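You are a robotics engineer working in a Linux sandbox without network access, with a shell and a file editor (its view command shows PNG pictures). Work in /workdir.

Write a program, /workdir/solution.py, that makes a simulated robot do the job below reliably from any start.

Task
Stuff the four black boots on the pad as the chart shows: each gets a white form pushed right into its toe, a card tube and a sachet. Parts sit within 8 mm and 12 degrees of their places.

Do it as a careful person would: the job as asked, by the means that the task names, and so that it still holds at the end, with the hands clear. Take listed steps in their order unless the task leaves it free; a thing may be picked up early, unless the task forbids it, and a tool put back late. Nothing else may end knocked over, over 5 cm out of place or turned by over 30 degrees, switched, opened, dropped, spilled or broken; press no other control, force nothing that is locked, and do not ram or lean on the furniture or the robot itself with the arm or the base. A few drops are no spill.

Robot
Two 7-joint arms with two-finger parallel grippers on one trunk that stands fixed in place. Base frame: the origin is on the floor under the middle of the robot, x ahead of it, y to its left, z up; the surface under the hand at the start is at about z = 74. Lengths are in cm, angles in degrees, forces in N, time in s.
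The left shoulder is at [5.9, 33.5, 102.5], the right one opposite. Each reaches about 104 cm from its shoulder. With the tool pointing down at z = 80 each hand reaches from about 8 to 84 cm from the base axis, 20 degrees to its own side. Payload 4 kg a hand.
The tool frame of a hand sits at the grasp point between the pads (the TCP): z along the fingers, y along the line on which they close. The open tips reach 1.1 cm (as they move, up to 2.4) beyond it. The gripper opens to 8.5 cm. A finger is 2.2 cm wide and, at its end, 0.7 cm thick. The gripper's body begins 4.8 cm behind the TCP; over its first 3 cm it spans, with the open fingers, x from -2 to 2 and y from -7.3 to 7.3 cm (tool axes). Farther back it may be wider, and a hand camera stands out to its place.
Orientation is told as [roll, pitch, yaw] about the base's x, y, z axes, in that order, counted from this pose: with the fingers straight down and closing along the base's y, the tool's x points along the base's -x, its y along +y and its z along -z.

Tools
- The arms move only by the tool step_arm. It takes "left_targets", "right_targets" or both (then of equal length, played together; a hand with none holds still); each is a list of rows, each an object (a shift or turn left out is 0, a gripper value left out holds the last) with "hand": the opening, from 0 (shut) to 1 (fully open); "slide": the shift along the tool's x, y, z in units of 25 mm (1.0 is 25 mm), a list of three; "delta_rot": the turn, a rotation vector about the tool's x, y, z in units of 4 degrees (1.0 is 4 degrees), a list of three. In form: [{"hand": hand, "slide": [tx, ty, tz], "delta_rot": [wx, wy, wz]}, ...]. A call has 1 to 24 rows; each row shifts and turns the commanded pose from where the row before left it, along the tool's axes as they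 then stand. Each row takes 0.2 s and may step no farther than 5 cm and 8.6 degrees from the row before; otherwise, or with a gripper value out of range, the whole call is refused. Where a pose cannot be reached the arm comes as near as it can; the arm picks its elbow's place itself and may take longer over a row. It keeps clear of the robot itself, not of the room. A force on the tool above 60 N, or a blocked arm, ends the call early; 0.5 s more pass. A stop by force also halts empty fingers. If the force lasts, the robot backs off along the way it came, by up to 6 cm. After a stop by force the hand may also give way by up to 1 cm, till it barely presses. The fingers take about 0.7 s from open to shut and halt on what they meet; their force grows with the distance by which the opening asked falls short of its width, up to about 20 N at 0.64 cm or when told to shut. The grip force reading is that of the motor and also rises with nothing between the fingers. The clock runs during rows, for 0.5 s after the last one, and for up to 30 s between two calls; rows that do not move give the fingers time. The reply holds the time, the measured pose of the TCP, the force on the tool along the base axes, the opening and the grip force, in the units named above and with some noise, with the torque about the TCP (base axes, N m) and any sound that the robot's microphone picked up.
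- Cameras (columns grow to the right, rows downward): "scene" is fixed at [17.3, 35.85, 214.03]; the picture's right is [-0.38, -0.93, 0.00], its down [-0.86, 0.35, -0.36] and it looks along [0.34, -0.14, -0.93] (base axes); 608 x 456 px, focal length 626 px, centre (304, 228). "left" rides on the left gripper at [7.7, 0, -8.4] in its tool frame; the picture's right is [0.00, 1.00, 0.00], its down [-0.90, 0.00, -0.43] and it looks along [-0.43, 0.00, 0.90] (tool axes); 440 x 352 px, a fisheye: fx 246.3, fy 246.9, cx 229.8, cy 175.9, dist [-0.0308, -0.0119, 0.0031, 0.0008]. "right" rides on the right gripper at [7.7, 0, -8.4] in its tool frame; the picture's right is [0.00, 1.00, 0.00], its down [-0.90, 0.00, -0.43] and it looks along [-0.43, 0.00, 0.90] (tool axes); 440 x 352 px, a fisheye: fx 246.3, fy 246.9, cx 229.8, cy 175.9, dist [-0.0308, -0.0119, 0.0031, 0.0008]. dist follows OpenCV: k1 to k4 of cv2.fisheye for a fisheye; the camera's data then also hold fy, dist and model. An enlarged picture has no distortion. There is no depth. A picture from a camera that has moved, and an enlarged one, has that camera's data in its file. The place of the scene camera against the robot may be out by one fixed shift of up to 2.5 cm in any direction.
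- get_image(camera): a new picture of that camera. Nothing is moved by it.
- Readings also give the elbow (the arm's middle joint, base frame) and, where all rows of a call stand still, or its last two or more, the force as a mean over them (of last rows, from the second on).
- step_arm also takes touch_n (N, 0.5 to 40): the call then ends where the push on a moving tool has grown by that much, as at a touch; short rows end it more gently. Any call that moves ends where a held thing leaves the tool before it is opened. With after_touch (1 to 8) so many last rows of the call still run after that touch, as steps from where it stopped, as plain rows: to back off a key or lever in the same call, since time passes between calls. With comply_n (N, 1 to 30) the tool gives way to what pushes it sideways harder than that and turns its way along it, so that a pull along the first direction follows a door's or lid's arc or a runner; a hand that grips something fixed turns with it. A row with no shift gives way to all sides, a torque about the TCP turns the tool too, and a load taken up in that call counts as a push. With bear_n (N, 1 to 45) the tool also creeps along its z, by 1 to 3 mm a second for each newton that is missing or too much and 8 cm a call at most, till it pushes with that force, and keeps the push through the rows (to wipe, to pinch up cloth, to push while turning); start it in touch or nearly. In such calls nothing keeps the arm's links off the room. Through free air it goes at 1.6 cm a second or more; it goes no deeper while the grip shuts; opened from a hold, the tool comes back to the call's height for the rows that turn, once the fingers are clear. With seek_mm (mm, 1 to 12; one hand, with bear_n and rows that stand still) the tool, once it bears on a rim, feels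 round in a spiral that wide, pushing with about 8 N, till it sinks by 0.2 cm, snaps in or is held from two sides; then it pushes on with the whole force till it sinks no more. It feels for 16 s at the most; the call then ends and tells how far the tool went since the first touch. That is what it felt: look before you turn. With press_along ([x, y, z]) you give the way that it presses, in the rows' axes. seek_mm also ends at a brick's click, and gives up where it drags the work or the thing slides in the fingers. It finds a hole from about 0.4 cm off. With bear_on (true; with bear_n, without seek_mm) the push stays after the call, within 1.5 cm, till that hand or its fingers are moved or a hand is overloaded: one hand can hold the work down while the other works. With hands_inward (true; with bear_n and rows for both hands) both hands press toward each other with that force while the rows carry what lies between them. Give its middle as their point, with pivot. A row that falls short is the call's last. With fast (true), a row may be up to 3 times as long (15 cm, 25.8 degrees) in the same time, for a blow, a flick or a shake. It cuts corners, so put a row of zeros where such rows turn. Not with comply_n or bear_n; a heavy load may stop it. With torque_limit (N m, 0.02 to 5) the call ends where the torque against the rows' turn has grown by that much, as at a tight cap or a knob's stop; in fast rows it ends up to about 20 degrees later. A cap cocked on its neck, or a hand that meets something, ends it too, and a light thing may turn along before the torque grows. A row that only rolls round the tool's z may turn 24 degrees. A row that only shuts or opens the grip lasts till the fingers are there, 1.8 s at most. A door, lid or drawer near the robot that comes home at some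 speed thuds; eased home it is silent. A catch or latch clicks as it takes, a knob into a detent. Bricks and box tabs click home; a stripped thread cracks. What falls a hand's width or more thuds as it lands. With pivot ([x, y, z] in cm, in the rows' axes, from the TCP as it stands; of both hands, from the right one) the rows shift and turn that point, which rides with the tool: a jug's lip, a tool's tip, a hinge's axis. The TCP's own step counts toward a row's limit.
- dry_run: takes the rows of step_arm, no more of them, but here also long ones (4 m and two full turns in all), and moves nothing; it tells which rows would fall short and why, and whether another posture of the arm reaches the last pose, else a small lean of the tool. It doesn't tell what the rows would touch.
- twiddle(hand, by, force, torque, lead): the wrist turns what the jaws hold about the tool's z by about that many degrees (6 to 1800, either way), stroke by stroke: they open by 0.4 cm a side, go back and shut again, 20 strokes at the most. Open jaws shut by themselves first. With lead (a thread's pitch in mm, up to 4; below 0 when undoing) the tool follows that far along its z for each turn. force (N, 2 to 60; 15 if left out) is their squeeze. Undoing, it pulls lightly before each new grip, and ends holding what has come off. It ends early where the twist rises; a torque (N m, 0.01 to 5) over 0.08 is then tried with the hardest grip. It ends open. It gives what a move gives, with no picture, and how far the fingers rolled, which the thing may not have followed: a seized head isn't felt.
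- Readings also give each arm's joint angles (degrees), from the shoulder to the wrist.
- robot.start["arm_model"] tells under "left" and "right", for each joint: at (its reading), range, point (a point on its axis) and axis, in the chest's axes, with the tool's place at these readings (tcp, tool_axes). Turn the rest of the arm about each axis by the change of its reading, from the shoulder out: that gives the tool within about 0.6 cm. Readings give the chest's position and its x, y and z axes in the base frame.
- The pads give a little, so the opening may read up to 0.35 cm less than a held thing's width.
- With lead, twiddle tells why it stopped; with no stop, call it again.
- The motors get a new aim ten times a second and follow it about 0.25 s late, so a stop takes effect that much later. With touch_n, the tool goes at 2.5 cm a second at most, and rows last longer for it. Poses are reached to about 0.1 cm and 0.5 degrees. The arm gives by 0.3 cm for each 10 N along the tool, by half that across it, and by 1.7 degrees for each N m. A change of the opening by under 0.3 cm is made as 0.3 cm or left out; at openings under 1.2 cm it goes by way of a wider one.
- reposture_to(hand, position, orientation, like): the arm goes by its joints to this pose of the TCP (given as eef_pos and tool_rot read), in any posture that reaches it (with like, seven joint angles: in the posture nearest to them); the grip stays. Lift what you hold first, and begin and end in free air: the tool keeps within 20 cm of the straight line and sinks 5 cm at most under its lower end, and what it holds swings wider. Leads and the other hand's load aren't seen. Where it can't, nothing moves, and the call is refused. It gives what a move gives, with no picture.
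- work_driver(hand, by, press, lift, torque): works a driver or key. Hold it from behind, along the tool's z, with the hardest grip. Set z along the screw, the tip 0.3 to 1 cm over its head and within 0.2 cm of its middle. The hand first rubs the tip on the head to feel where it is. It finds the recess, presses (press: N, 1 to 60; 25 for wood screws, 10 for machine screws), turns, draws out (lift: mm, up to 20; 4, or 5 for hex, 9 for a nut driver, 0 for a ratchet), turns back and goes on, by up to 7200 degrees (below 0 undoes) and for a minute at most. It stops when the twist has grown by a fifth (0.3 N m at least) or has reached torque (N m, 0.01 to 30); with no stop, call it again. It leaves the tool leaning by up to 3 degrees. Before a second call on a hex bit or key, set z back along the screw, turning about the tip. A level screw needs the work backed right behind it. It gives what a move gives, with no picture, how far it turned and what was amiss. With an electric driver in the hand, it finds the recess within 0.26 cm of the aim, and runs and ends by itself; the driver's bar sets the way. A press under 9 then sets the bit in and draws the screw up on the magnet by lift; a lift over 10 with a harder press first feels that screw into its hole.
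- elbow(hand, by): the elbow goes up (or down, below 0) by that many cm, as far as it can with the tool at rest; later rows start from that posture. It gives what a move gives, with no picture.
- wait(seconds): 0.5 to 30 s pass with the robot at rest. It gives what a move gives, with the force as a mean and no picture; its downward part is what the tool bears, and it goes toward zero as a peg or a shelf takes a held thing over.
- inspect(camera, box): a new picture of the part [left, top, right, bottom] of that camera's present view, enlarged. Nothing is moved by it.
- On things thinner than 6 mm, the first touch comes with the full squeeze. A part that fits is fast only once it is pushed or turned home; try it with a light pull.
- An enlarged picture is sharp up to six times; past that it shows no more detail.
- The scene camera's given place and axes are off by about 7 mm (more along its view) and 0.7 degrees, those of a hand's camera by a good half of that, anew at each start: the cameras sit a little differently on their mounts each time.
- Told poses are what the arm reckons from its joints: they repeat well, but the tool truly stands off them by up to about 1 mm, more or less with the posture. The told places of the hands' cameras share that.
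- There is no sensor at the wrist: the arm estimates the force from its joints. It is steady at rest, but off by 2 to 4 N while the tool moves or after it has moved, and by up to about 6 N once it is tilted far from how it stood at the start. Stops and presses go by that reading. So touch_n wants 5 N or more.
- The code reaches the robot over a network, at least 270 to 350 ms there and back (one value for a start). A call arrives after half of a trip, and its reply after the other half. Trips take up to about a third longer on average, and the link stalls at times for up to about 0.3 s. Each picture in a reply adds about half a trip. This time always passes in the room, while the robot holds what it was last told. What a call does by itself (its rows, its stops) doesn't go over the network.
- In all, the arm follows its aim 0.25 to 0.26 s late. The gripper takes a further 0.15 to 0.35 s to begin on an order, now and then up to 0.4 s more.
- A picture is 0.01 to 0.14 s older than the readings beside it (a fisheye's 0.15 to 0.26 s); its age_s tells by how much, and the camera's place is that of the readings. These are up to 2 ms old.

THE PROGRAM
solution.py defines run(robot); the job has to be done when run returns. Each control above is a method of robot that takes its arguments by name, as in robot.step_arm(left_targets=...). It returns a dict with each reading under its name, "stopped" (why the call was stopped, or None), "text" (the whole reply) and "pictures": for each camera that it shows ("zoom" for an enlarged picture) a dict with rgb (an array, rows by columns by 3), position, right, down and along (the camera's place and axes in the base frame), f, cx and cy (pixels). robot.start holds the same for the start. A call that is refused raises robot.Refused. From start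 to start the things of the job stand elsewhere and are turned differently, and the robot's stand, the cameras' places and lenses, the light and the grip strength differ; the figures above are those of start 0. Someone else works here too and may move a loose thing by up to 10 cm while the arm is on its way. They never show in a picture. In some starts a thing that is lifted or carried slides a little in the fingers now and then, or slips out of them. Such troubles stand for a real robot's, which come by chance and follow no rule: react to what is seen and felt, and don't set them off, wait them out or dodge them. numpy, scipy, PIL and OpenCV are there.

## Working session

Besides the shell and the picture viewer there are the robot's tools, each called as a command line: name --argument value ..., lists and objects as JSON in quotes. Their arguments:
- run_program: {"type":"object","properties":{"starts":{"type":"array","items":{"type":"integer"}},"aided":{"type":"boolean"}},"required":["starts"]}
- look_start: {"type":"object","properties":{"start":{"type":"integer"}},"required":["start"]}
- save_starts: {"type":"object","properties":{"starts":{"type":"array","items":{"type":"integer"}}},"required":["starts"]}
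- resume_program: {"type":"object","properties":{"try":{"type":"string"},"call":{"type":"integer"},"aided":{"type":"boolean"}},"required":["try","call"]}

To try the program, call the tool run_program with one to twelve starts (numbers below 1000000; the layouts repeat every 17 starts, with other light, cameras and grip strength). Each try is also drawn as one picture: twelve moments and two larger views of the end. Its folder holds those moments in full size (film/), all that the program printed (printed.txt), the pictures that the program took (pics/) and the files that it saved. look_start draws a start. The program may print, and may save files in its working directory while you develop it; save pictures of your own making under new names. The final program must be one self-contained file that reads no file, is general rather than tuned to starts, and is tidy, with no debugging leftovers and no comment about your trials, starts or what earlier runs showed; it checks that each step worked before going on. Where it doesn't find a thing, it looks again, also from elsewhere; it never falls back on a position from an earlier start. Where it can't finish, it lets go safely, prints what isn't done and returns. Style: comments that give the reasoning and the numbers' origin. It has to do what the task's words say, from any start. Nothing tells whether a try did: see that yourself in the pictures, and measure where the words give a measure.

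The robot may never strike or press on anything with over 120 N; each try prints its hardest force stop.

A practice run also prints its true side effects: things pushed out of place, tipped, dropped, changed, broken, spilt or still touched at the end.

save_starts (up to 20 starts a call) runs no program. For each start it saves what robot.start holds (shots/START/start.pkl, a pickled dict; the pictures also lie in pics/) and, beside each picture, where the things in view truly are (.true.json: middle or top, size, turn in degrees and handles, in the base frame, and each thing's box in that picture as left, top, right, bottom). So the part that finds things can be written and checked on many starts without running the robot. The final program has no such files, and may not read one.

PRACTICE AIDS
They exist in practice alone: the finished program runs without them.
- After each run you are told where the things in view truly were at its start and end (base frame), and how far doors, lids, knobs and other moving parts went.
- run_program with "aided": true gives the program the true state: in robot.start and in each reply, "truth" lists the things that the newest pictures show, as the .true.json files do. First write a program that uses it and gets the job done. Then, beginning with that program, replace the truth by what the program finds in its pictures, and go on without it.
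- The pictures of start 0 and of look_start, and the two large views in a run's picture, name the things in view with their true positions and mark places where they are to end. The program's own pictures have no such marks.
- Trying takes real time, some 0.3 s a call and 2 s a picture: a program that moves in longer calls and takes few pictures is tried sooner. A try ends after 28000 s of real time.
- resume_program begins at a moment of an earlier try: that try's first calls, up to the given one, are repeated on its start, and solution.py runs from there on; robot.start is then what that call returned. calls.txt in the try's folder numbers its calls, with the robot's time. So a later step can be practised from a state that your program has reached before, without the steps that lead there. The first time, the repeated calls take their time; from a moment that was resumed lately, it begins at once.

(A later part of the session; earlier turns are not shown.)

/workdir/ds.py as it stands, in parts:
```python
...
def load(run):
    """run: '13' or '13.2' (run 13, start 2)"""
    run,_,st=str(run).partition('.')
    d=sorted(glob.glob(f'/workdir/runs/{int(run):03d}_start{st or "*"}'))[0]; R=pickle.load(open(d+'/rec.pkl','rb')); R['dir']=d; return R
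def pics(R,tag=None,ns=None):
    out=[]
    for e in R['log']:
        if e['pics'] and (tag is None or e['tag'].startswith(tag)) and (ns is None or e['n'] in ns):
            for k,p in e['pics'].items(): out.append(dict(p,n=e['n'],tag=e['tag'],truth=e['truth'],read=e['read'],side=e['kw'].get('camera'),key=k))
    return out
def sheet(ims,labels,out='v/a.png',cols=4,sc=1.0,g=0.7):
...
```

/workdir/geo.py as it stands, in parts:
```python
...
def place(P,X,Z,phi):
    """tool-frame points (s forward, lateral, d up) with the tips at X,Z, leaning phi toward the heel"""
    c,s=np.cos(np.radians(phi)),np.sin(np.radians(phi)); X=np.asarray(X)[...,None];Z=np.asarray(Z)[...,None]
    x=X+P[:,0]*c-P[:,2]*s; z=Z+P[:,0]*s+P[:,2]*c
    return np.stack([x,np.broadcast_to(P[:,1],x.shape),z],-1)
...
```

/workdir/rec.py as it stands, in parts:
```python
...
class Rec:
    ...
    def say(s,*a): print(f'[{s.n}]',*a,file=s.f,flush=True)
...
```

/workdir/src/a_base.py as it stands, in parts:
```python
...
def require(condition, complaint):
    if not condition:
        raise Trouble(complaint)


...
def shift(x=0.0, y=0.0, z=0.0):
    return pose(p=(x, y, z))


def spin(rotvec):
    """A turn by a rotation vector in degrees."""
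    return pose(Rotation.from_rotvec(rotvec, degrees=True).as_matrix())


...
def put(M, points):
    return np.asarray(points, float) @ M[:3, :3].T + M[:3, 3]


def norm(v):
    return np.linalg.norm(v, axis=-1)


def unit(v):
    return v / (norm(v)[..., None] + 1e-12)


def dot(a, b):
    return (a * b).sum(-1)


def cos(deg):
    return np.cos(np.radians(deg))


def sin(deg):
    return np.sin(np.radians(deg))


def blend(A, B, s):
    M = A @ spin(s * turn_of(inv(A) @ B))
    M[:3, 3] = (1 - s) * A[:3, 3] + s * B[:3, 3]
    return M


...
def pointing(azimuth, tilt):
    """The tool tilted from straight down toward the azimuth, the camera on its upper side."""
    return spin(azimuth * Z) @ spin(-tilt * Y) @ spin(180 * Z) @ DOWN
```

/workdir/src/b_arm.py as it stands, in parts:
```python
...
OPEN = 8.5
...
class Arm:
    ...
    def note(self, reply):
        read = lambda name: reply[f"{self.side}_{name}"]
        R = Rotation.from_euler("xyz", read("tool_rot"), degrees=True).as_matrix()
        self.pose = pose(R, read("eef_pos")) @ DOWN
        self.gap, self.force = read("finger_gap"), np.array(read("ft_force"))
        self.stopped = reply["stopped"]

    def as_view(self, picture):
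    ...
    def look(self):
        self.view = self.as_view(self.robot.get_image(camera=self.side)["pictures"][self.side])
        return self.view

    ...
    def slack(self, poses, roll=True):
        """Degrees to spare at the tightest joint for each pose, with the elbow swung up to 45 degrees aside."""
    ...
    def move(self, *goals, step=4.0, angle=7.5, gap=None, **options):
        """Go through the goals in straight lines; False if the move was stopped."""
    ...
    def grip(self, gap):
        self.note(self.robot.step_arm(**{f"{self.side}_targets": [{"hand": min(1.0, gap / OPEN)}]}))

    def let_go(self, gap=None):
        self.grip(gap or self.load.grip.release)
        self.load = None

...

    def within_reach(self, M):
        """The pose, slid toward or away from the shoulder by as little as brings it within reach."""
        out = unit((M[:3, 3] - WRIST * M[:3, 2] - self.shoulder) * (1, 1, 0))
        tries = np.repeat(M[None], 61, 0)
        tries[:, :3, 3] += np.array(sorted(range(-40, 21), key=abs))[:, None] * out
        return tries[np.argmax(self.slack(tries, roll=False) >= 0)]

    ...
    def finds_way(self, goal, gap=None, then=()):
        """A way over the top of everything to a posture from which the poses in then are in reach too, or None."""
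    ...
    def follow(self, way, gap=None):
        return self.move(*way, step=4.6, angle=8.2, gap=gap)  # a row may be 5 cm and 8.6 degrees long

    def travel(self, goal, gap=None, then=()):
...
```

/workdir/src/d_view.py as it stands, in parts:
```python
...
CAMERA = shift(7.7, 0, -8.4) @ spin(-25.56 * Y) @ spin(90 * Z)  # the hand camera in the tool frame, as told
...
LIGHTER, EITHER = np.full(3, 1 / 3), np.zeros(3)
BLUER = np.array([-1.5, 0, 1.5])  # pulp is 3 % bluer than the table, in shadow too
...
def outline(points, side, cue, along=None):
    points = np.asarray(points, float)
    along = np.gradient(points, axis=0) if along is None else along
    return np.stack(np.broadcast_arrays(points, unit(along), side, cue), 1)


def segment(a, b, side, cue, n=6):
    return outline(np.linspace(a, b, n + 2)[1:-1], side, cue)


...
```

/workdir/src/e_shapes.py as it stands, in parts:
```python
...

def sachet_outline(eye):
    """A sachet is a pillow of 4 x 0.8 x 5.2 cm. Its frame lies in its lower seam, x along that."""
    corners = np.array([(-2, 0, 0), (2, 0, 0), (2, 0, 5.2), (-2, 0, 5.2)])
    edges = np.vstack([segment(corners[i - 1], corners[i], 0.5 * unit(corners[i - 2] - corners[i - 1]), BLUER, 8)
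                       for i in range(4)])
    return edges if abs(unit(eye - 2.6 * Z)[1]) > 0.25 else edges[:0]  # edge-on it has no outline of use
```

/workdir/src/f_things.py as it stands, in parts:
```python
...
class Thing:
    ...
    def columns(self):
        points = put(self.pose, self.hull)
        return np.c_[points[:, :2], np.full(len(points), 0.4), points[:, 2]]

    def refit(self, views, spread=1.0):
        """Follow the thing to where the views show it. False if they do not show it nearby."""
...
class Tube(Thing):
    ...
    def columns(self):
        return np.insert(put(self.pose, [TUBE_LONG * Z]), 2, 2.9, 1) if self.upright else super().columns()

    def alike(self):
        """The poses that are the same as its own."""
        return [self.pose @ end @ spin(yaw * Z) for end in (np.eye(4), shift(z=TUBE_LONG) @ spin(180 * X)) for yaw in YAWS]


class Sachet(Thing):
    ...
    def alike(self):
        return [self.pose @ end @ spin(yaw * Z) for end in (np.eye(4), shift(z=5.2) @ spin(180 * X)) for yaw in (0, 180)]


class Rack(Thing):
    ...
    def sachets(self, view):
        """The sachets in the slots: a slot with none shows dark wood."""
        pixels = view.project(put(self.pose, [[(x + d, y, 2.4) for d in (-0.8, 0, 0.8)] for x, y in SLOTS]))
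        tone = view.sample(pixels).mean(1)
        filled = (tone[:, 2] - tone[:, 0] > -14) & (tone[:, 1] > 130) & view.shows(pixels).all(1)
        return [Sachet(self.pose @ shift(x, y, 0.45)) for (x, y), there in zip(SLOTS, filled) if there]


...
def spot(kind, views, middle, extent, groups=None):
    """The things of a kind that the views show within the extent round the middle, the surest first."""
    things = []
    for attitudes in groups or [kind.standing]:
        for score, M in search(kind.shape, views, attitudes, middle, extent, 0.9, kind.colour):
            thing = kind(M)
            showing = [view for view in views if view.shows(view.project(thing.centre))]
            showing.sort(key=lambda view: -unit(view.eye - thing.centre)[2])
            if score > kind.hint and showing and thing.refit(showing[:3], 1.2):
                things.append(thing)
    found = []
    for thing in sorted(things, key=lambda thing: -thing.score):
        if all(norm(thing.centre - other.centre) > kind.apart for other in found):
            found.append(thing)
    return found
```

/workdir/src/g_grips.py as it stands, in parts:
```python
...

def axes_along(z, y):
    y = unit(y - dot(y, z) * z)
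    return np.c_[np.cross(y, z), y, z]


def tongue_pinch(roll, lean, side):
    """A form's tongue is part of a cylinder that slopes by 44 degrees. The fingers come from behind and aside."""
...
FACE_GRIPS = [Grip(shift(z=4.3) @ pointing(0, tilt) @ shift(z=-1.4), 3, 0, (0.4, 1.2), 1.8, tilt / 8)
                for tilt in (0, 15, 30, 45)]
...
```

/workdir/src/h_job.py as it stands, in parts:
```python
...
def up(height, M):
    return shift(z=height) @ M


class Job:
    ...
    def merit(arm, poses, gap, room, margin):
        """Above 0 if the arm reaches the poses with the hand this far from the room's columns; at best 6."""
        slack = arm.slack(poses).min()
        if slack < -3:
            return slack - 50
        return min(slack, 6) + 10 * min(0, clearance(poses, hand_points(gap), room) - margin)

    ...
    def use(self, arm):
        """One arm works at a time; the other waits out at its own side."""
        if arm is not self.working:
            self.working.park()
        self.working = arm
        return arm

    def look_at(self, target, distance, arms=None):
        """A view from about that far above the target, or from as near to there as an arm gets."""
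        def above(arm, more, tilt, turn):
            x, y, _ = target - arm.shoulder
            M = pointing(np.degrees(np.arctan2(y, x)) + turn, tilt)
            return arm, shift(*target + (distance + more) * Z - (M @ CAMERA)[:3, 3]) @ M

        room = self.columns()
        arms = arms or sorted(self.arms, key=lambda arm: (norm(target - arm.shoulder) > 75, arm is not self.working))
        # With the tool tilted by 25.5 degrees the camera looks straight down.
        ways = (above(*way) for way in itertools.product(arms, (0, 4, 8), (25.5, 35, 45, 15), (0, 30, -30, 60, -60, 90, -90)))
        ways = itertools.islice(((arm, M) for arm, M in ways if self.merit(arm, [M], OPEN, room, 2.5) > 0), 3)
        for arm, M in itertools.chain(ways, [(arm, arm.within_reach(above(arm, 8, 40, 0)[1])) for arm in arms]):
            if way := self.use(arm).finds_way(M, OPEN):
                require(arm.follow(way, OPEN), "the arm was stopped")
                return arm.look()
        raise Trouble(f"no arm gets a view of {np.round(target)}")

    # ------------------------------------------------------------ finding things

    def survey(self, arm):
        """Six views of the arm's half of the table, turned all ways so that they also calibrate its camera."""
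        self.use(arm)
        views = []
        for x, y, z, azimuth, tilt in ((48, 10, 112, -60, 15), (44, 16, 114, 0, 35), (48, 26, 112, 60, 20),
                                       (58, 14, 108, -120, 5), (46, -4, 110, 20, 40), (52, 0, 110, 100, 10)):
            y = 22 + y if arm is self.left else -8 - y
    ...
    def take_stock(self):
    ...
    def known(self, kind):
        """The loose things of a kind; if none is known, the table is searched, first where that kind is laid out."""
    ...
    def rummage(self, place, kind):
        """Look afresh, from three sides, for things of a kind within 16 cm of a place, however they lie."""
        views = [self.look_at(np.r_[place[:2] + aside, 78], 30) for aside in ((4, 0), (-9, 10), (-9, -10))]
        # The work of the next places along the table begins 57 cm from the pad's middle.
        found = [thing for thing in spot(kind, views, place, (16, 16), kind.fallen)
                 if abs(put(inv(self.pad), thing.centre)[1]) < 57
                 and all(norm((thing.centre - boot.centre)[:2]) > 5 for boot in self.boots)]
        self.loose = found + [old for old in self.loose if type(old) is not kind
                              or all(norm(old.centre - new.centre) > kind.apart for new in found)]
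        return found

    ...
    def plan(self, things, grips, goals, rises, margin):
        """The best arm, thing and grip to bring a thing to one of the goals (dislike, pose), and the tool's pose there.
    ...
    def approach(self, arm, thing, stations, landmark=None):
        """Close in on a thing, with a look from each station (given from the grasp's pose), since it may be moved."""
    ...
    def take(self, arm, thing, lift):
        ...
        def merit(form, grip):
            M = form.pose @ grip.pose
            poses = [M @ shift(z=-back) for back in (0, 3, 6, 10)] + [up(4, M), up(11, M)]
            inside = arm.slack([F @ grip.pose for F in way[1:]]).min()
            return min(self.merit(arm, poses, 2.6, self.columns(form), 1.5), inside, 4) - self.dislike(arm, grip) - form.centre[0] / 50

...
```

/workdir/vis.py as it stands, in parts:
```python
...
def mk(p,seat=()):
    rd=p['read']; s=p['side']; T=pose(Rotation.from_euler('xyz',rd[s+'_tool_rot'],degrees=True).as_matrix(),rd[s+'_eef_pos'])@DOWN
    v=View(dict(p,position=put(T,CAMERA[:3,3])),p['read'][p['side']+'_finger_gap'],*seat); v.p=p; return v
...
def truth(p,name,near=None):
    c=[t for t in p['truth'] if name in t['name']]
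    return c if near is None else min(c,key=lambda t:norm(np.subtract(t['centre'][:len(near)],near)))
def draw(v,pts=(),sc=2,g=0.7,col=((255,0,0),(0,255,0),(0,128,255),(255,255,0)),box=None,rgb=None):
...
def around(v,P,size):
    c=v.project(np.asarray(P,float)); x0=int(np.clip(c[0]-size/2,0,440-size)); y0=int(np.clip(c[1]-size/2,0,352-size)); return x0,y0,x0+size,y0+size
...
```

View /workdir/v/a.png

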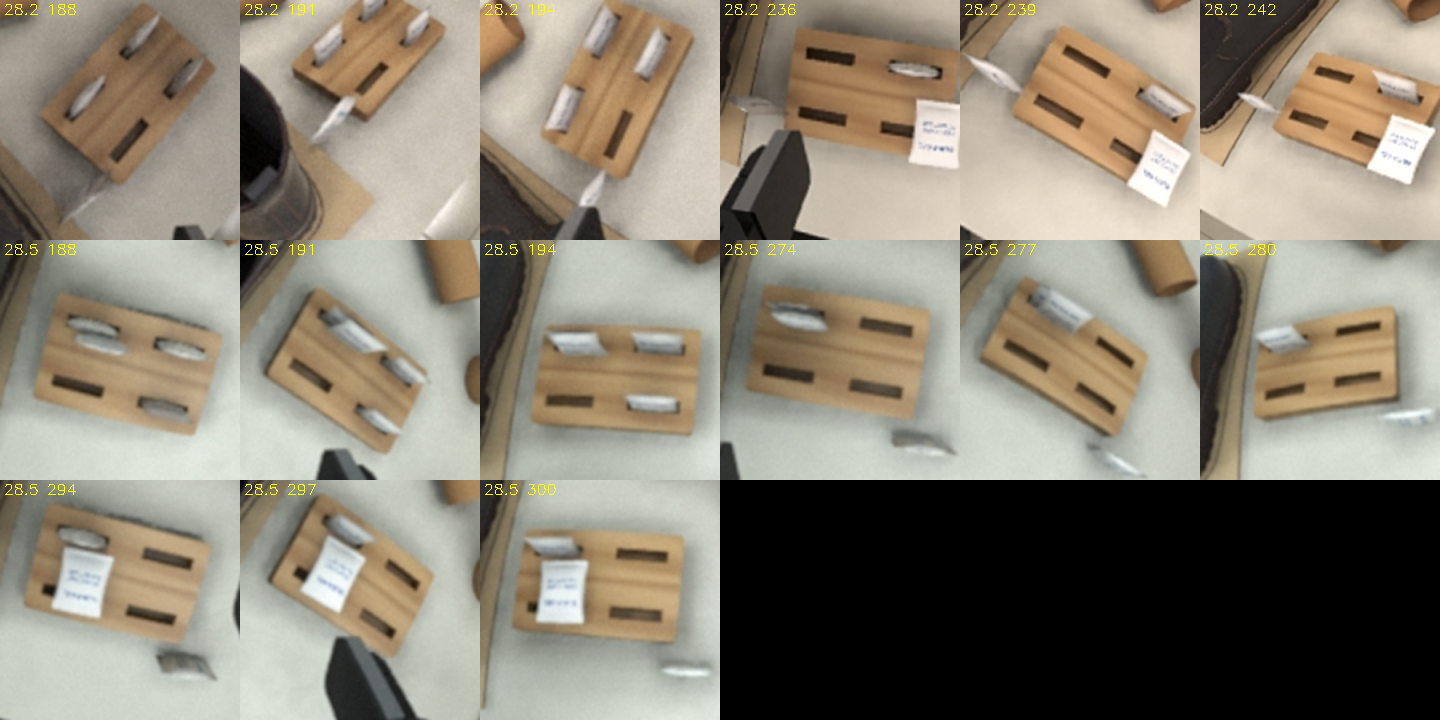

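```bash
cd /workdir; grep -l "left the tool" runs/*/log.txt runs/*/printed.txt 2>/dev/null | head -40 | tr '\n' ' '; echo; grep -H "left the tool\|slipped" runs/0{0*,1*,2[0-7]*}/log.txt runs/024*/printed.txt 2>/dev/null| cut -c6-170; python - <<'E'
import glob,pickle,collections
for d in sorted(glob.glob('runs/0*/log.txt')):
    t=open(d).read(); n=[t.count('took '+k) for k in ('form','tube','sachet')]
    if sum(n): print(d[5:-8],n,end='; ')
E
```

```text
runs/015_start10/log.txt runs/017_start30/log.txt runs/017_start31/log.txt runs/020_start26/log.txt runs/026_start30/log.txt runs/027_start26/log.txt runs/006_start0/printed.txt runs/014_start9/printed.txt 
015_start10/log.txt:[238] recover stopped: stopped in row 9 (left hand): the held thing left the tool; the commanded pose is now the 
017_start30/log.txt:[339] tube_step.bring_tube stopped: stopped in row 11 (left hand): the held thing left the tool; the commanded pose is now the
017_start30/log.txt:[339] PRINT tube: the tube slipped out
017_start31/log.txt:[107] form_step.bring_form stopped: stopped in row 6 (left hand): the held thing left the tool; the commanded pose is now the 
017_start31/log.txt:[107] PRINT form: the form slipped out
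017_start31/log.txt:[328] tube_step.bring_tube stopped: stopped in row 11 (left hand): the held thing left the tool; the commanded pose is now the
017_start31/log.txt:[328] PRINT tube: the tube slipped out
020_start26/log.txt:[168] form_step.bring_form stopped: stopped in row 4 (left hand): the held thing left the tool; the commanded pose is now the 
020_start26/log.txt:[168] PRINT Trouble: the form slipped out.
026_start30/log.txt:[92] bring_tube.take stopped: stopped in row 3 (left hand): the held thing left the tool; the commanded pose is now the 
026_start30/log.txt:[92] PRINT Trouble: the tube slipped out.
027_start26/log.txt:[191]  stopped: stopped in row 5 (right hand): the held thing left the tool; the commanded pose is now the
015_start10 [5, 12, 3]; 015_start11 [4, 4, 4]; 016_start12 [5, 4, 4]; 016_start15 [6, 4, 4]; 016_start16 [8, 1, 0]; 017_start20 [4, 4, 4]; 017_start21 [4, 4, 4]; 017_start22 [4, 4, 4]; 017_start23 [4, 3, 1]; 017_start24 [4, 4, 4]; 017_start25 [4, 11, 3]; 017_start26 [4, 2, 2]; 017_start27 [4, 4, 4]; 017_start28 [4, 4, 4]; 017_start29 [4, 4, 4]; 017_start30 [4, 11, 3]; 017_start31 [5, 7, 4]; 018_start32 [4, 4, 4]; 018_start33 [4, 4, 2]; 018_start34 [4, 4, 4]; 018_start35 [4, 4, 4]; 019_start22 [4, 4, 0]; 019_start25 [4, 8, 1]; 019_start30 [4, 4, 3]; 019_start31 [4, 4, 0]; 020_start23 [4, 4, 4]; 020_start24 [4, 6, 4]; 020_start25 [4, 6, 4]; 020_start26 [5, 4, 4]; 021_start25 [0, 16, 0]; 022_start24 [0, 10, 0]; 023_start24 [0, 4, 1]; 023_start25 [0, 7, 4]; 023_start26 [0, 10, 4]; 025_start25 [0, 17, 0]; 026_start101 [0, 21, 4]; 026_start24 [0, 23, 4]; 026_start26 [0, 21, 4]; 026_start30 [0, 23, 4]; 027_start101 [0, 22, 4]; 027_start24 [0, 25, 4]; 027_start26 [0, 23, 4]; 028_start11 [0, 4, 0]; 028_start2 [0, 4, 4]; 028_start5 [0, 5, 4]; 
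```

```bash
cd /workdir; cat > t42.py <<'E'
import ds,glob,pickle,numpy as np
rows=[]
for d in sorted(glob.glob('runs/0[12]*/rec.pkl')):
    if int(d[5:8])<17: continue
    R=pickle.load(open(d,'rb'))
    for s in('left','right'):
        z=[(e['read'][s+'_elbow'][2],list(np.round(e['read'][s+'_elbow'][:2])),d[5:-8],s[0],e['n'],e['tag'][-20:]) for e in R['log'] if s+'_elbow' in e['read'] and e['read'][s+'_elbow'][0]>10]
        if z: rows.append(min(z))
for r in sorted(rows)[:14]: print(*r)
E
python t42.py | sed 's/np.float64//g'
```

```text
90.91 [(13.0), (73.0)] 019_start30 l 166 bring_form.take
93.7 [(12.0), (74.0)] 017_start30 l 167 take.grip
95.9 [(11.0), (74.0)] 020_start24 l 134 bring_form.take
96.69 [(11.0), (74.0)] 017_start24 l 135 take.grip
97.3 [(45.0), (17.0)] 028_start11 l 417 ring_sachet.approach
98.5 [(16.0), (74.0)] 018_start34 l 106 take.grip
102.81 [(14.0), (74.0)] 018_start32 l 105 bring_form.take
103.0 [(13.0), (74.0)] 018_start33 l 106 take.grip
110.0 [(30.0), (-1.0)] 017_start31 l 284 bring_tube.take
110.99 [(40.0), (9.0)] 028_start5 l 204 bring_sachet.take
112.48 [(25.0), (-3.0)] 028_start2 l 226 et_step.bring_sachet
113.8 [(44.0), (20.0)] 026_start101 l 402 take.grip
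114.6 [(41.0), (13.0)] 026_start24 l 417 bring_sachet.take
115.11 [(44.0), (19.0)] 027_start101 l 405 bring_sachet.take
```

```bash
cd /workdir; python - <<'E'
def sub(f,a,b):
    s=open(f).read(); assert s.count(a)==1,(f,a,s.count(a)); open(f,'w').write(s.replace(a,b))
sub('src/b_arm.py','''        self.gap, self.force = read("finger_gap"), np.array(read("ft_force"))
        self.stopped = reply["stopped"]
''','''        self.gap, self.stopped = read("finger_gap"), reply["stopped"]
        self.elbow_low = read("elbow")[0] > 22 and read("elbow")[2] < 110  # over the table and near the boots' tops
''')
sub('src/b_arm.py','''        return self.move(*way, step=4.6, angle=8.2, gap=gap)  # a row may be 5 cm and 8.6 degrees long
''','''        arrived = self.move(*way, step=4.6, angle=8.2, gap=gap)  # a row may be 5 cm and 8.6 degrees long
        if self.elbow_low:
            self.note(self.robot.elbow(hand=self.side, by=15))
        return arrived and not self.elbow_low
''')
s=open('src/h_job.py').read()
a=s.index('    def look_at('); b=s.index('    # ------------------------------------------------------------ finding things')
s=s[:a]+'''    def look_from(self, stations):
        """A view from the first of the stations (arm, the tool's pose) that can be reached, or None."""
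        room = self.columns()
        clear = ((arm, M) for arm, M in stations if self.merit(arm, [M], OPEN, room, 2.5) > 0)
        for arm, M in itertools.islice(clear, 3):
            if way := self.use(arm).finds_way(M, OPEN):
                require(arm.follow(way, OPEN), "the arm was stopped")
                return arm.look()

    def nearest_arms(self, target):
        return sorted(self.arms, key=lambda arm: (norm(target - arm.shoulder) > 75, arm is not self.working))

    def look_at(self, target, distance, arms=None):
        """A view from about that far above the target, or from as near to there as an arm gets."""
        def above(arm, more, tilt, turn):
            x, y, _ = target - arm.shoulder
            M = pointing(np.degrees(np.arctan2(y, x)) + turn, tilt)
            return arm, shift(*target + (distance + more) * Z - (M @ CAMERA)[:3, 3]) @ M

        arms = arms or self.nearest_arms(target)
        # With the tool tilted by 25.5 degrees the camera looks straight down.
        ways = itertools.product(arms, (0, 4, 8), (25.5, 35, 45, 15), (0, 30, -30, 60, -60, 90, -90))
        view = self.look_from(above(*way) for way in ways) or self.look_from(
            (arm, arm.within_reach(above(arm, more, 40, 0)[1], 2)) for more in (8, 14) for arm in arms)
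        require(view, f"no arm gets a view of {np.round(target)}")
        return view

    def look_aslant(self, target, distance, azimuth):
        """A view of the target toward about that azimuth, 25 to 35 degrees from straight down, or None."""
        def toward(arm, more, tilt, turn):
            M = pointing(azimuth + turn + 180 * (tilt < 25), tilt)
            return arm, shift(*target - put(M @ CAMERA, (distance + more) * Z)) @ M

        ways = itertools.product(self.nearest_arms(target), (0, 5), (60, -10, 52, 0), (0, 25, -25))
        return self.look_from(toward(*way) for way in ways)

'''+s[b:]
a=s.index('        """Look afresh, from three sides'); b=s.index('        # The work of the next places')
s=s[:a]+'''        """Look afresh, from above and three sides, for things of a kind within 16 cm of a place, however they lie."""
        target = np.r_[place[:2], 77]
        views = [self.look_at(target, 32)] + [self.look_aslant(target, 30, azimuth) for azimuth in (-100, 0, 100)]
        views = [view for view in views if view]
'''+s[b:]
open('src/h_job.py','w').write(s)
sub('src/b_arm.py','def within_reach(self, M):','def within_reach(self, M, spare=0):')
sub('src/b_arm.py','self.slack(tries, roll=False) >= 0)]','self.slack(tries, roll=False) >= spare)]')
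s=open('src/e_shapes.py').read()
a=s.index('def sachet_outline')
s=s[:a]+'''# A sachet is a pillow of 4 x 0.8 x 5.2 cm. Its frame lies in its lower seam, x along that.
PILLOW = np.array([*itertools.product((-2, 2), [0], (0, 5.2)), *itertools.product((-0.8, 0.8), (-0.36, 0.36), (1.3, 3.9))])


def sachet_outline(eye):
    sight = unit(2.6 * Z - eye)
    seen = (PILLOW - eye) @ axes_along(sight, np.roll(sight, 1) * (1, -1, 2))
    corners = PILLOW[cv2.convexHull(np.float32(seen[:, :2] / seen[:, 2:]), returnPoints=False)[:, 0]]
    edges = []
    for a, b in zip(corners, np.roll(corners, 1, 0)):
        across = np.cross(b - a, sight)
        inward = unit(across) * np.sign(dot(across, 2.6 * Z - a))
        edges += [segment(a, b, step * inward, cue, 1 + int(1.5 * norm(across)))
                  for step, cue in ((0.35, BLUER), (0.2, EITHER))]
    return np.vstack(edges)
'''
open('src/e_shapes.py','w').write(s)
sub('src/d_view.py','''    return outline(np.linspace(a, b, n + 2)[1:-1], side, cue)''','''    return outline(np.linspace(a, b, n + 2)[1:-1], side, cue, np.subtract(b, a))''')
ax='''def axes_along(z, y):
    y = unit(y - dot(y, z) * z)
    return np.c_[np.cross(y, z), y, z]


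'''
sub('src/g_grips.py',ax,'')
sub('src/a_base.py','def blend(A, B, s):',ax+'def blend(A, B, s):')
sub('src/f_things.py','showing[:3]','showing[:4]')
E
./build.sh; cat >> exp2.py <<'E'
def strays(job,r):
    """data: drop each sachet, look from all sides"""
    job.take_stock(); rng=np.random.default_rng(int(abs(r.start['left_eef_pos'][0])*100)); F.spot0=F.spot
    rack=job.known(Rack)[0]; job.loose=job.boots[:0]+job.loose; v=job.look_at(rack.centre,26,[job.right]); rack.refit([v]); S=rack.sachets(v); job.loose+=S
    F.spot=lambda *a,**k: []
    for k,s in enumerate(S):
      try:
        arm,s,_=job.plan([s],FACE_GRIPS,[(0,up(10,M)) for M in s.alike()],(7,7),0.1)
        job.approach(arm,s,[lambda M:up(6,M)],rack); job.take(arm,s,3)
        h,aside,tilt,a=rng.uniform(0,14),rng.choice([0,0.4,1,3,7]),rng.uniform(0,10),rng.uniform(0,360)
        p=arm.aim[:3,3]; arm.move(up(h,arm.aim),shift(*p+(aside*cos(a),aside*sin(a),h))@spin(tilt*np.array([cos(3*a),sin(3*a),0]))@shift(*-p)@arm.aim); arm.let_go(3)
        arm.move(up(3,arm.aim)); r.say('DROPPED',round(h),aside,round(tilt)); job.rummage(s.centre,Sachet)
      except Trouble as e: r.say('FAILED',e); arm.load=None; arm.grip(3); arm.move(up(6,arm.aim))
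E
sed -i 's/exp2.go/exp2.strays/' solution.py
```

```text
(no output)
```

run_program --starts '[1,3,11,13,14,16]' --aided true

```text
start 1: the program ran to its end; ended at 338 s after 174 calls; force stops 0; side effects: none; picture: runs/029_start1/film.png
truly, at the start (base frame, cm): marked boot pad middle [53.9, 26.7, 74.2], turned -91.0 degrees; left black boot middle [54.0, 44.9, 84.2], turned -1.0 degrees; right black boot middle [53.9, 33.7, 84.2], turned -1.0 degrees; left black boot middle [53.7, 19.7, 84.2], turned -1.0 degrees; right black boot middle [53.6, 8.5, 84.2], turned -1.0 degrees; white shoe form middle [41.8, 58.9, 78.9], turned -2.0 degrees; card tube middle [49.7, -7.9, 82.0], turned -117.0 degrees; silica gel sachet middle [35.8, -7.7, 77.1], turned -92.0 degrees; white shoe form middle [41.2, 73.1, 78.9], turned -19.0 degrees; card tube middle [70.1, -25.4, 82.0], turned -46.0 degrees; silica gel sachet middle [35.5, -14.9, 77.1], turned -92.0 degrees; white shoe form middle [62.5, 58.8, 78.9], turned 1.0 degrees; card tube middle [72.5, -12.2, 82.0], turned 126.0 degrees; silica gel sachet middle [40.7, -7.9, 77.1], turned -92.0 degrees; white shoe form middle [64.9, 69.8, 78.9], turned 19.0 degrees; card tube middle [61.5, -8.0, 82.0], turned -68.0 degrees
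truly, at the end (base frame, cm): marked boot pad middle [53.9, 26.7, 74.2], turned -91.0 degrees; left black boot middle [54.0, 44.9, 84.2], turned -1.0 degrees; right black boot middle [53.9, 33.7, 84.2], turned -1.0 degrees; left black boot middle [53.7, 19.7, 84.2], turned -1.0 degrees; right black boot middle [53.6, 8.5, 84.2], turned -1.0 degrees; white shoe form middle [41.8, 58.9, 78.9], turned -2.0 degrees; card tube middle [49.7, -7.9, 82.0], turned -117.0 degrees; silica gel sachet middle [36.5, -14.5, 77.5], turned -92.0 degrees; white shoe form middle [41.2, 73.1, 78.9], turned -19.0 degrees; card tube middle [70.1, -25.4, 82.0], turned -46.0 degrees; silica gel sachet middle [37.7, -15.5, 76.6], turned -92.0 degrees; white shoe form middle [62.5, 58.8, 78.9], turned 1.0 degrees; card tube middle [72.5, -12.2, 82.0], turned 126.0 degrees; silica gel sachet middle [38.7, -8.3, 76.6], turned -92.0 degrees; white shoe form middle [64.9, 69.8, 78.9], turned 19.0 degrees; card tube middle [61.5, -8.0, 82.0], turned -68.0 degrees
cpu 34 calls 174 t 337.0

start 3: the program ran to its end; ended at 325 s after 160 calls; force stops 0; side effects: stuff gel on the floor; picture: runs/029_start3/film.png
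truly, at the start (base frame, cm): marked boot pad middle [49.9, 15.7, 74.2], turned -88.0 degrees; left black boot middle [49.3, 33.8, 84.2], turned 2.0 degrees; right black boot middle [49.6, 22.7, 84.2], turned 2.0 degrees; left black boot middle [50.0, 8.6, 84.2], turned 2.0 degrees; right black boot middle [50.3, -2.5, 84.2], turned 2.0 degrees; white shoe form middle [42.0, 47.6, 78.9], turned 7.0 degrees; card tube middle [54.2, -16.6, 82.0], turned -111.0 degrees; silica gel sachet middle [39.4, -17.9, 77.1], turned -102.0 degrees; white shoe form middle [42.4, 62.3, 78.9], turned -1.0 degrees; card tube middle [63.4, -31.1, 82.0], turned -89.0 degrees; silica gel sachet middle [38.0, -25.0, 77.1], turned -102.0 degrees; white shoe form middle [65.0, 47.4, 78.9], turned -2.0 degrees; card tube middle [71.7, -10.7, 82.0], turned 166.0 degrees; silica gel sachet middle [44.3, -18.9, 77.1], turned -102.0 degrees; white shoe form middle [68.8, 60.9, 78.9], turned 4.0 degrees; card tube middle [73.7, -20.0, 82.0], turned 107.0 degrees
truly, at the end (base frame, cm): marked boot pad middle [49.9, 15.7, 74.2], turned -88.0 degrees; left black boot middle [49.3, 33.8, 84.2], turned 2.0 degrees; right black boot middle [49.6, 22.7, 84.2], turned 2.0 degrees; left black boot middle [50.0, 8.6, 84.2], turned 2.0 degrees; right black boot middle [50.3, -2.5, 84.2], turned 2.0 degrees; white shoe form middle [42.0, 47.6, 78.9], turned 7.0 degrees; card tube middle [54.2, -16.6, 82.0], turned -111.0 degrees; silica gel sachet middle [44.2, -16.4, 76.6], turned -97.0 degrees; white shoe form middle [42.4, 62.3, 78.9], turned -1.0 degrees; card tube middle [63.4, -31.1, 82.0], turned -89.0 degrees; white shoe form middle [65.0, 47.4, 78.9], turned -2.0 degrees; card tube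 middle [71.7, -10.7, 82.0], turned 166.0 degrees; silica gel sachet middle [40.6, -11.7, 76.6], turned -102.0 degrees; white shoe form middle [68.8, 60.9, 78.9], turned 4.0 degrees; card tube middle [73.7, -20.0, 82.0], turned 107.0 degrees; silica gel sachet middle [42.7, -25.9, 77.1], turned -101.0 degrees
cpu 34 calls 160 t 323.3

start 11: the program ran to its end; ended at 331 s after 163 calls; force stops 0; side effects: none; picture: runs/029_start11/film.png
truly, at the start (base frame, cm): marked boot pad middle [55.0, 16.5, 74.2], turned -90.0 degrees; left black boot middle [54.9, 34.7, 84.2], turned 0.0 degrees; right black boot middle [54.9, 23.6, 84.2], turned 0.0 degrees; left black boot middle [54.9, 9.5, 84.2], turned 0.0 degrees; right black boot middle [54.9, -1.6, 84.2], turned 0.0 degrees; white shoe form middle [42.1, 48.4, 78.9], turned -3.0 degrees; card tube middle [54.2, -19.6, 82.0], turned -83.0 degrees; silica gel sachet middle [40.5, -16.7, 77.1], turned -101.0 degrees; white shoe form middle [41.5, 59.6, 78.9], turned -7.0 degrees; card tube middle [63.0, -21.1, 82.0], turned -173.0 degrees; silica gel sachet middle [39.1, -23.8, 77.1], turned -101.0 degrees; white shoe form middle [62.5, 47.0, 78.9], turned -4.0 degrees; card tube middle [62.8, -12.4, 82.0], turned -137.0 degrees; silica gel sachet middle [45.4, -17.7, 77.1], turned -101.0 degrees; white shoe form middle [62.7, 58.4, 78.9], turned -5.0 degrees; card tube middle [62.2, -36.2, 82.0], turned -24.0 degrees
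truly, at the end (base frame, cm): marked boot pad middle [55.0, 16.5, 74.2], turned -90.0 degrees; left black boot middle [54.9, 34.7, 84.2], turned 0.0 degrees; right black boot middle [54.9, 23.6, 84.2], turned 0.0 degrees; left black boot middle [54.9, 9.5, 84.2], turned 0.0 degrees; right black boot middle [54.9, -1.6, 84.2], turned 0.0 degrees; white shoe form middle [42.1, 48.4, 78.9], turned -3.0 degrees; card tube middle [54.2, -19.6, 82.0], turned -83.0 degrees; silica gel sachet middle [42.3, -16.9, 77.5], turned -102.0 degrees; white shoe form middle [41.5, 59.6, 78.9], turned -7.0 degrees; card tube middle [63.0, -21.1, 82.0], turned -173.0 degrees; silica gel sachet middle [38.0, -23.5, 78.8], turned -101.0 degrees; white shoe form middle [62.5, 47.0, 78.9], turned -4.0 degrees; card tube middle [62.8, -12.4, 82.0], turned -137.0 degrees; silica gel sachet middle [43.6, -17.0, 76.6], turned -101.0 degrees; white shoe form middle [62.7, 58.4, 78.9], turned -5.0 degrees; card tube middle [62.2, -36.2, 82.0], turned -24.0 degrees
cpu 34 calls 163 t 329.8

start 13: the program ran to its end; ended at 339 s after 165 calls; force stops 0; side effects: none; picture: runs/029_start13/film.png
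truly, at the start (base frame, cm): marked boot pad middle [62.7, 20.4, 74.2], turned -96.0 degrees; left black boot middle [64.3, 38.5, 84.2], turned -6.0 degrees; right black boot middle [63.3, 27.4, 84.2], turned -6.0 degrees; left black boot middle [61.9, 13.4, 84.2], turned -6.0 degrees; right black boot middle [60.9, 2.3, 84.2], turned -6.0 degrees; white shoe form middle [50.9, 52.6, 78.9], turned 2.0 degrees; card tube middle [64.7, -13.0, 82.0], turned 173.0 degrees; silica gel sachet middle [48.4, -13.1, 77.1], turned -85.0 degrees; white shoe form middle [50.4, 61.8, 78.9], turned -2.0 degrees; card tube middle [61.6, -32.4, 82.0], turned -7.0 degrees; silica gel sachet middle [49.0, -20.3, 77.1], turned -85.0 degrees; white shoe form middle [71.7, 53.3, 78.9], turned -8.0 degrees; card tube middle [83.6, -12.7, 82.0], turned -150.0 degrees; silica gel sachet middle [53.4, -12.7, 77.1], turned -85.0 degrees; white shoe form middle [68.9, 68.4, 78.9], turned 33.0 degrees; card tube middle [78.8, -26.7, 82.0], turned 1.0 degrees
truly, at the end (base frame, cm): marked boot pad middle [62.7, 20.4, 74.2], turned -96.0 degrees; left black boot middle [64.3, 38.5, 84.2], turned -6.0 degrees; right black boot middle [63.3, 27.4, 84.2], turned -6.0 degrees; left black boot middle [61.9, 13.4, 84.2], turned -6.0 degrees; right black boot middle [60.9, 2.3, 84.2], turned -6.0 degrees; white shoe form middle [50.9, 52.6, 78.9], turned 2.0 degrees; card tube middle [64.7, -13.0, 82.0], turned 173.0 degrees; silica gel sachet middle [48.3, -12.5, 77.7], turned -86.0 degrees; white shoe form middle [50.4, 61.8, 78.9], turned -2.0 degrees; card tube middle [61.6, -32.4, 82.0], turned -7.0 degrees; silica gel sachet middle [49.7, -19.6, 78.8], turned -86.0 degrees; white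 shoe form middle [71.7, 53.3, 78.9], turned -8.0 degrees; card tube middle [83.6, -12.7, 82.0], turned -150.0 degrees; silica gel sachet middle [56.6, -12.0, 75.8], turned -85.0 degrees; white shoe form middle [68.9, 68.4, 78.9], turned 33.0 degrees; card tube middle [78.8, -26.7, 82.0], turned 1.0 degrees
cpu 32 calls 165 t 337.5

start 14: the program ran to its end; ended at 342 s after 187 calls; force stops 0; side effects: none; picture: runs/029_start14/film.png
truly, at the start (base frame, cm): marked boot pad middle [48.7, 27.0, 74.2], turned -90.0 degrees; left black boot middle [48.6, 45.2, 84.2], turned 0.0 degrees; right black boot middle [48.6, 34.1, 84.2], turned 0.0 degrees; left black boot middle [48.7, 20.0, 84.2], turned 0.0 degrees; right black boot middle [48.7, 8.9, 84.2], turned 0.0 degrees; white shoe form middle [35.7, 57.8, 78.9], turned 0.0 degrees; card tube middle [51.5, -6.6, 82.0], turned -69.0 degrees; silica gel sachet middle [34.6, -4.1, 77.1], turned -95.0 degrees; white shoe form middle [35.9, 72.5, 78.9], turned 1.0 degrees; card tube middle [48.0, -21.8, 82.0], turned -1.0 degrees; silica gel sachet middle [34.0, -11.3, 77.1], turned -95.0 degrees; white shoe form middle [56.3, 58.3, 78.9], turned -4.0 degrees; card tube middle [78.4, 1.9, 82.0], turned 159.0 degrees; silica gel sachet middle [39.6, -4.5, 77.1], turned -95.0 degrees; white shoe form middle [62.2, 70.7, 78.9], turned 9.0 degrees; card tube middle [65.3, -4.3, 82.0], turned -170.0 degrees
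truly, at the end (base frame, cm): marked boot pad middle [48.7, 27.0, 74.2], turned -90.0 degrees; left black boot middle [48.6, 45.2, 84.2], turned 0.0 degrees; right black boot middle [48.6, 34.1, 84.2], turned 0.0 degrees; left black boot middle [48.7, 20.0, 84.2], turned 0.0 degrees; right black boot middle [48.7, 8.9, 84.2], turned 0.0 degrees; white shoe form middle [35.7, 57.8, 78.9], turned 0.0 degrees; card tube middle [51.5, -6.6, 82.0], turned -69.0 degrees; silica gel sachet middle [34.3, -4.2, 77.1], turned -95.0 degrees; white shoe form middle [35.9, 72.5, 78.9], turned 1.0 degrees; card tube middle [48.0, -21.8, 82.0], turned -1.0 degrees; silica gel sachet middle [34.3, -12.0, 77.6], turned -107.0 degrees; white shoe form middle [56.3, 58.3, 78.9], turned -4.0 degrees; card tube middle [78.4, 1.9, 82.0], turned 159.0 degrees; silica gel sachet middle [37.7, -4.3, 76.6], turned -95.0 degrees; white shoe form middle [62.2, 70.7, 78.9], turned 9.0 degrees; card tube middle [65.3, -4.3, 82.0], turned -170.0 degrees
cpu 35 calls 187 t 341.1

start 16: the program ran to its end; ended at 340 s after 165 calls; force stops 0; side effects: none; picture: runs/029_start16/film.png
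truly, at the start (base frame, cm): marked boot pad middle [64.7, 21.0, 74.2], turned -90.0 degrees; left black boot middle [64.6, 39.2, 84.2], turned 0.0 degrees; right black boot middle [64.6, 28.0, 84.2], turned 0.0 degrees; left black boot middle [64.6, 14.0, 84.2], turned 0.0 degrees; right black boot middle [64.6, 2.8, 84.2], turned 0.0 degrees; white shoe form middle [51.0, 51.2, 78.9], turned 1.0 degrees; card tube middle [65.9, -13.8, 82.0], turned -68.0 degrees; silica gel sachet middle [49.3, -11.7, 77.1], turned -85.0 degrees; white shoe form middle [50.9, 65.6, 78.9], turned -4.0 degrees; card tube middle [60.5, -30.2, 82.0], turned 170.0 degrees; silica gel sachet middle [49.9, -18.8, 77.1], turned -85.0 degrees; white shoe form middle [74.1, 52.2, 78.9], turned -7.0 degrees; card tube middle [78.8, -11.0, 82.0], turned 14.0 degrees; silica gel sachet middle [54.2, -11.2, 77.1], turned -85.0 degrees; white shoe form middle [68.8, 63.2, 78.9], turned 1.0 degrees; card tube middle [87.8, -24.0, 82.0], turned 34.0 degrees
truly, at the end (base frame, cm): marked boot pad middle [64.7, 21.0, 74.2], turned -90.0 degrees; left black boot middle [64.6, 39.2, 84.2], turned 0.0 degrees; right black boot middle [64.6, 28.0, 84.2], turned 0.0 degrees; left black boot middle [64.6, 14.0, 84.2], turned 0.0 degrees; right black boot middle [64.6, 2.8, 84.2], turned 0.0 degrees; white shoe form middle [51.0, 51.2, 78.9], turned 1.0 degrees; card tube middle [65.9, -13.8, 82.0], turned -68.0 degrees; silica gel sachet middle [55.9, -4.9, 76.3], turned -90.0 degrees; white shoe form middle [50.9, 65.6, 78.9], turned -4.0 degrees; card tube middle [60.5, -30.2, 82.0], turned 170.0 degrees; silica gel sachet middle [52.0, -12.4, 76.6], turned -83.0 degrees; white shoe form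 middle [74.1, 52.2, 78.9], turned -7.0 degrees; card tube middle [78.8, -11.0, 82.0], turned 14.0 degrees; silica gel sachet middle [54.9, -9.6, 78.8], turned -88.0 degrees; white shoe form middle [68.8, 63.2, 78.9], turned 1.0 degrees; card tube middle [87.8, -24.0, 82.0], turned 34.0 degrees
cpu 32 calls 165 t 338.2
```

```bash
cd /workdir; grep -h "FAILED\|stopped\|said\|refit rack\|REFUSED" runs/029*/log.txt | cut -c1-150 | grep -v thud | awk '{k=$2" "$3; if(k=="refit rack") r=r" "$4; else print} END{print r}'; cat > t43.py <<'E'
from vis import *
import glob,itertools
def sets():
    out=[]
    for d in sorted(glob.glob('runs/029*')):
        run='29.'+d.split('start')[1]; R=ds.load(run); cur=[]
        for p in ds.pics(R):
            if p['side']=='scene': continue
            if 'rummage' in p['tag'] or 'look_aslant' in p['tag'] or 'look_from' in p['tag'] and cur and 0: cur.append(p)
            elif cur: out.append((run,cur,R['cal'])); cur=[]
        if cur: out.append((run,cur,R['cal']))
    return out
if __name__=='__main__':
  R=ds.load('29.1'); print([(p['n'],p['tag']) for p in ds.pics(R)][16:])
E
python t43.py
```

```text
[87] reposture_to REFUSED it found no way there; nothing moved
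[118] reposture_to REFUSED it found no way there; nothing moved
[86] reposture_to REFUSED it found no way there; nothing moved
[113] reposture_to REFUSED it found no way there; nothing moved
[140] reposture_to REFUSED it found no way there; nothing moved
[170] reposture_to REFUSED it found no way there; nothing moved
[176] reposture_to REFUSED it found no way there; nothing moved
[129] reposture_to REFUSED it found no way there; nothing moved
 0.70 0.71 0.72 0.64 0.63 0.67 0.66 0.62 0.60 0.61 0.67 0.65 0.61 0.62 0.67 0.73 0.69 0.64 0.61 0.51 0.64 0.61 0.55 0.67 0.64 0.61 0.60 0.58 0.58 0.70
[(60, 'take_stock.look_from'), (63, 'take_stock.look_from'), (68, 'look_from'), (71, 'approach'), (80, 'rummage.look_from'), (83, 'look_aslant.look_from'), (92, 'look_aslant.look_from'), (99, 'look_aslant.look_from'), (102, 'approach'), (111, 'rummage.look_from'), (114, 'look_aslant.look_from'), (123, 'look_aslant.look_from'), (128, 'look_aslant.look_from'), (131, 'approach'), (140, 'rummage.look_from'), (143, 'look_aslant.look_from'), (146, 'look_aslant.look_from'), (151, 'look_aslant.look_from'), (154, 'approach'), (163, 'rummage.look_from'), (166, 'look_aslant.look_from'), (169, 'look_aslant.look_from'), (173, 'look_aslant.look_from'), (174, '')]
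```

```bash
cd /workdir; cat > t44.py <<'E'
from vis import *
from t43 import sets
import sys,time
def true_sachets(P):
    S={}
    for p in P:
        for t in truth(p,'sachet'):
            if t['centre'][2]>70: S[tuple(np.round(t['centre']))]=t
    return list(S.values())
if __name__=='__main__':
  ims=[];lab=[]
  for run,P,cal in sets()[3::4]:
    V=[mk(p,cal[p['side']]) for p in P]; S=true_sachets(P); c=np.mean([t['centre'] for t in S],0); print(run,[(t['centre'],t['yaw'],t['tilt']) for t in S])
    for v in V+[V[0]]*(4-len(V)): ims.append(draw(v,[],sc=2,box=around(v,c,160),g=1)); lab.append(f"{run} {v.p['n']}")
  ds.sheet(ims,lab,cols=8,g=1,sc=0.6)
E
python t44.py
```

```text
29.1 [([36.5, -14.5, 77.5], -92.0, 90), ([37.7, -15.5, 76.6], -92.0, 90), ([38.7, -8.3, 76.6], -92.0, 90)]
29.11 [([42.3, -16.9, 77.5], -102.0, 90), ([38.0, -23.5, 78.8], -101.0, 0), ([43.6, -17.0, 76.6], -101.0, 90)]
29.13 [([48.3, -12.5, 77.7], -86.0, 27), ([49.7, -19.6, 78.8], -86.0, 0), ([56.6, -12.0, 75.8], -85.0, 128)]
29.14 [([34.3, -4.2, 77.1], -95.0, 13), ([34.3, -12.0, 77.6], -107.0, 54), ([37.7, -4.3, 76.6], -95.0, 90)]
29.16 [([55.9, -4.9, 76.3], -90.0, 83), ([52.0, -12.4, 76.6], -83.0, 90), ([54.9, -9.6, 78.8], -88.0, 0)]
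29.3 [([44.2, -16.4, 76.6], -97.0, 90), ([40.6, -11.7, 76.6], -102.0, 0)]
```

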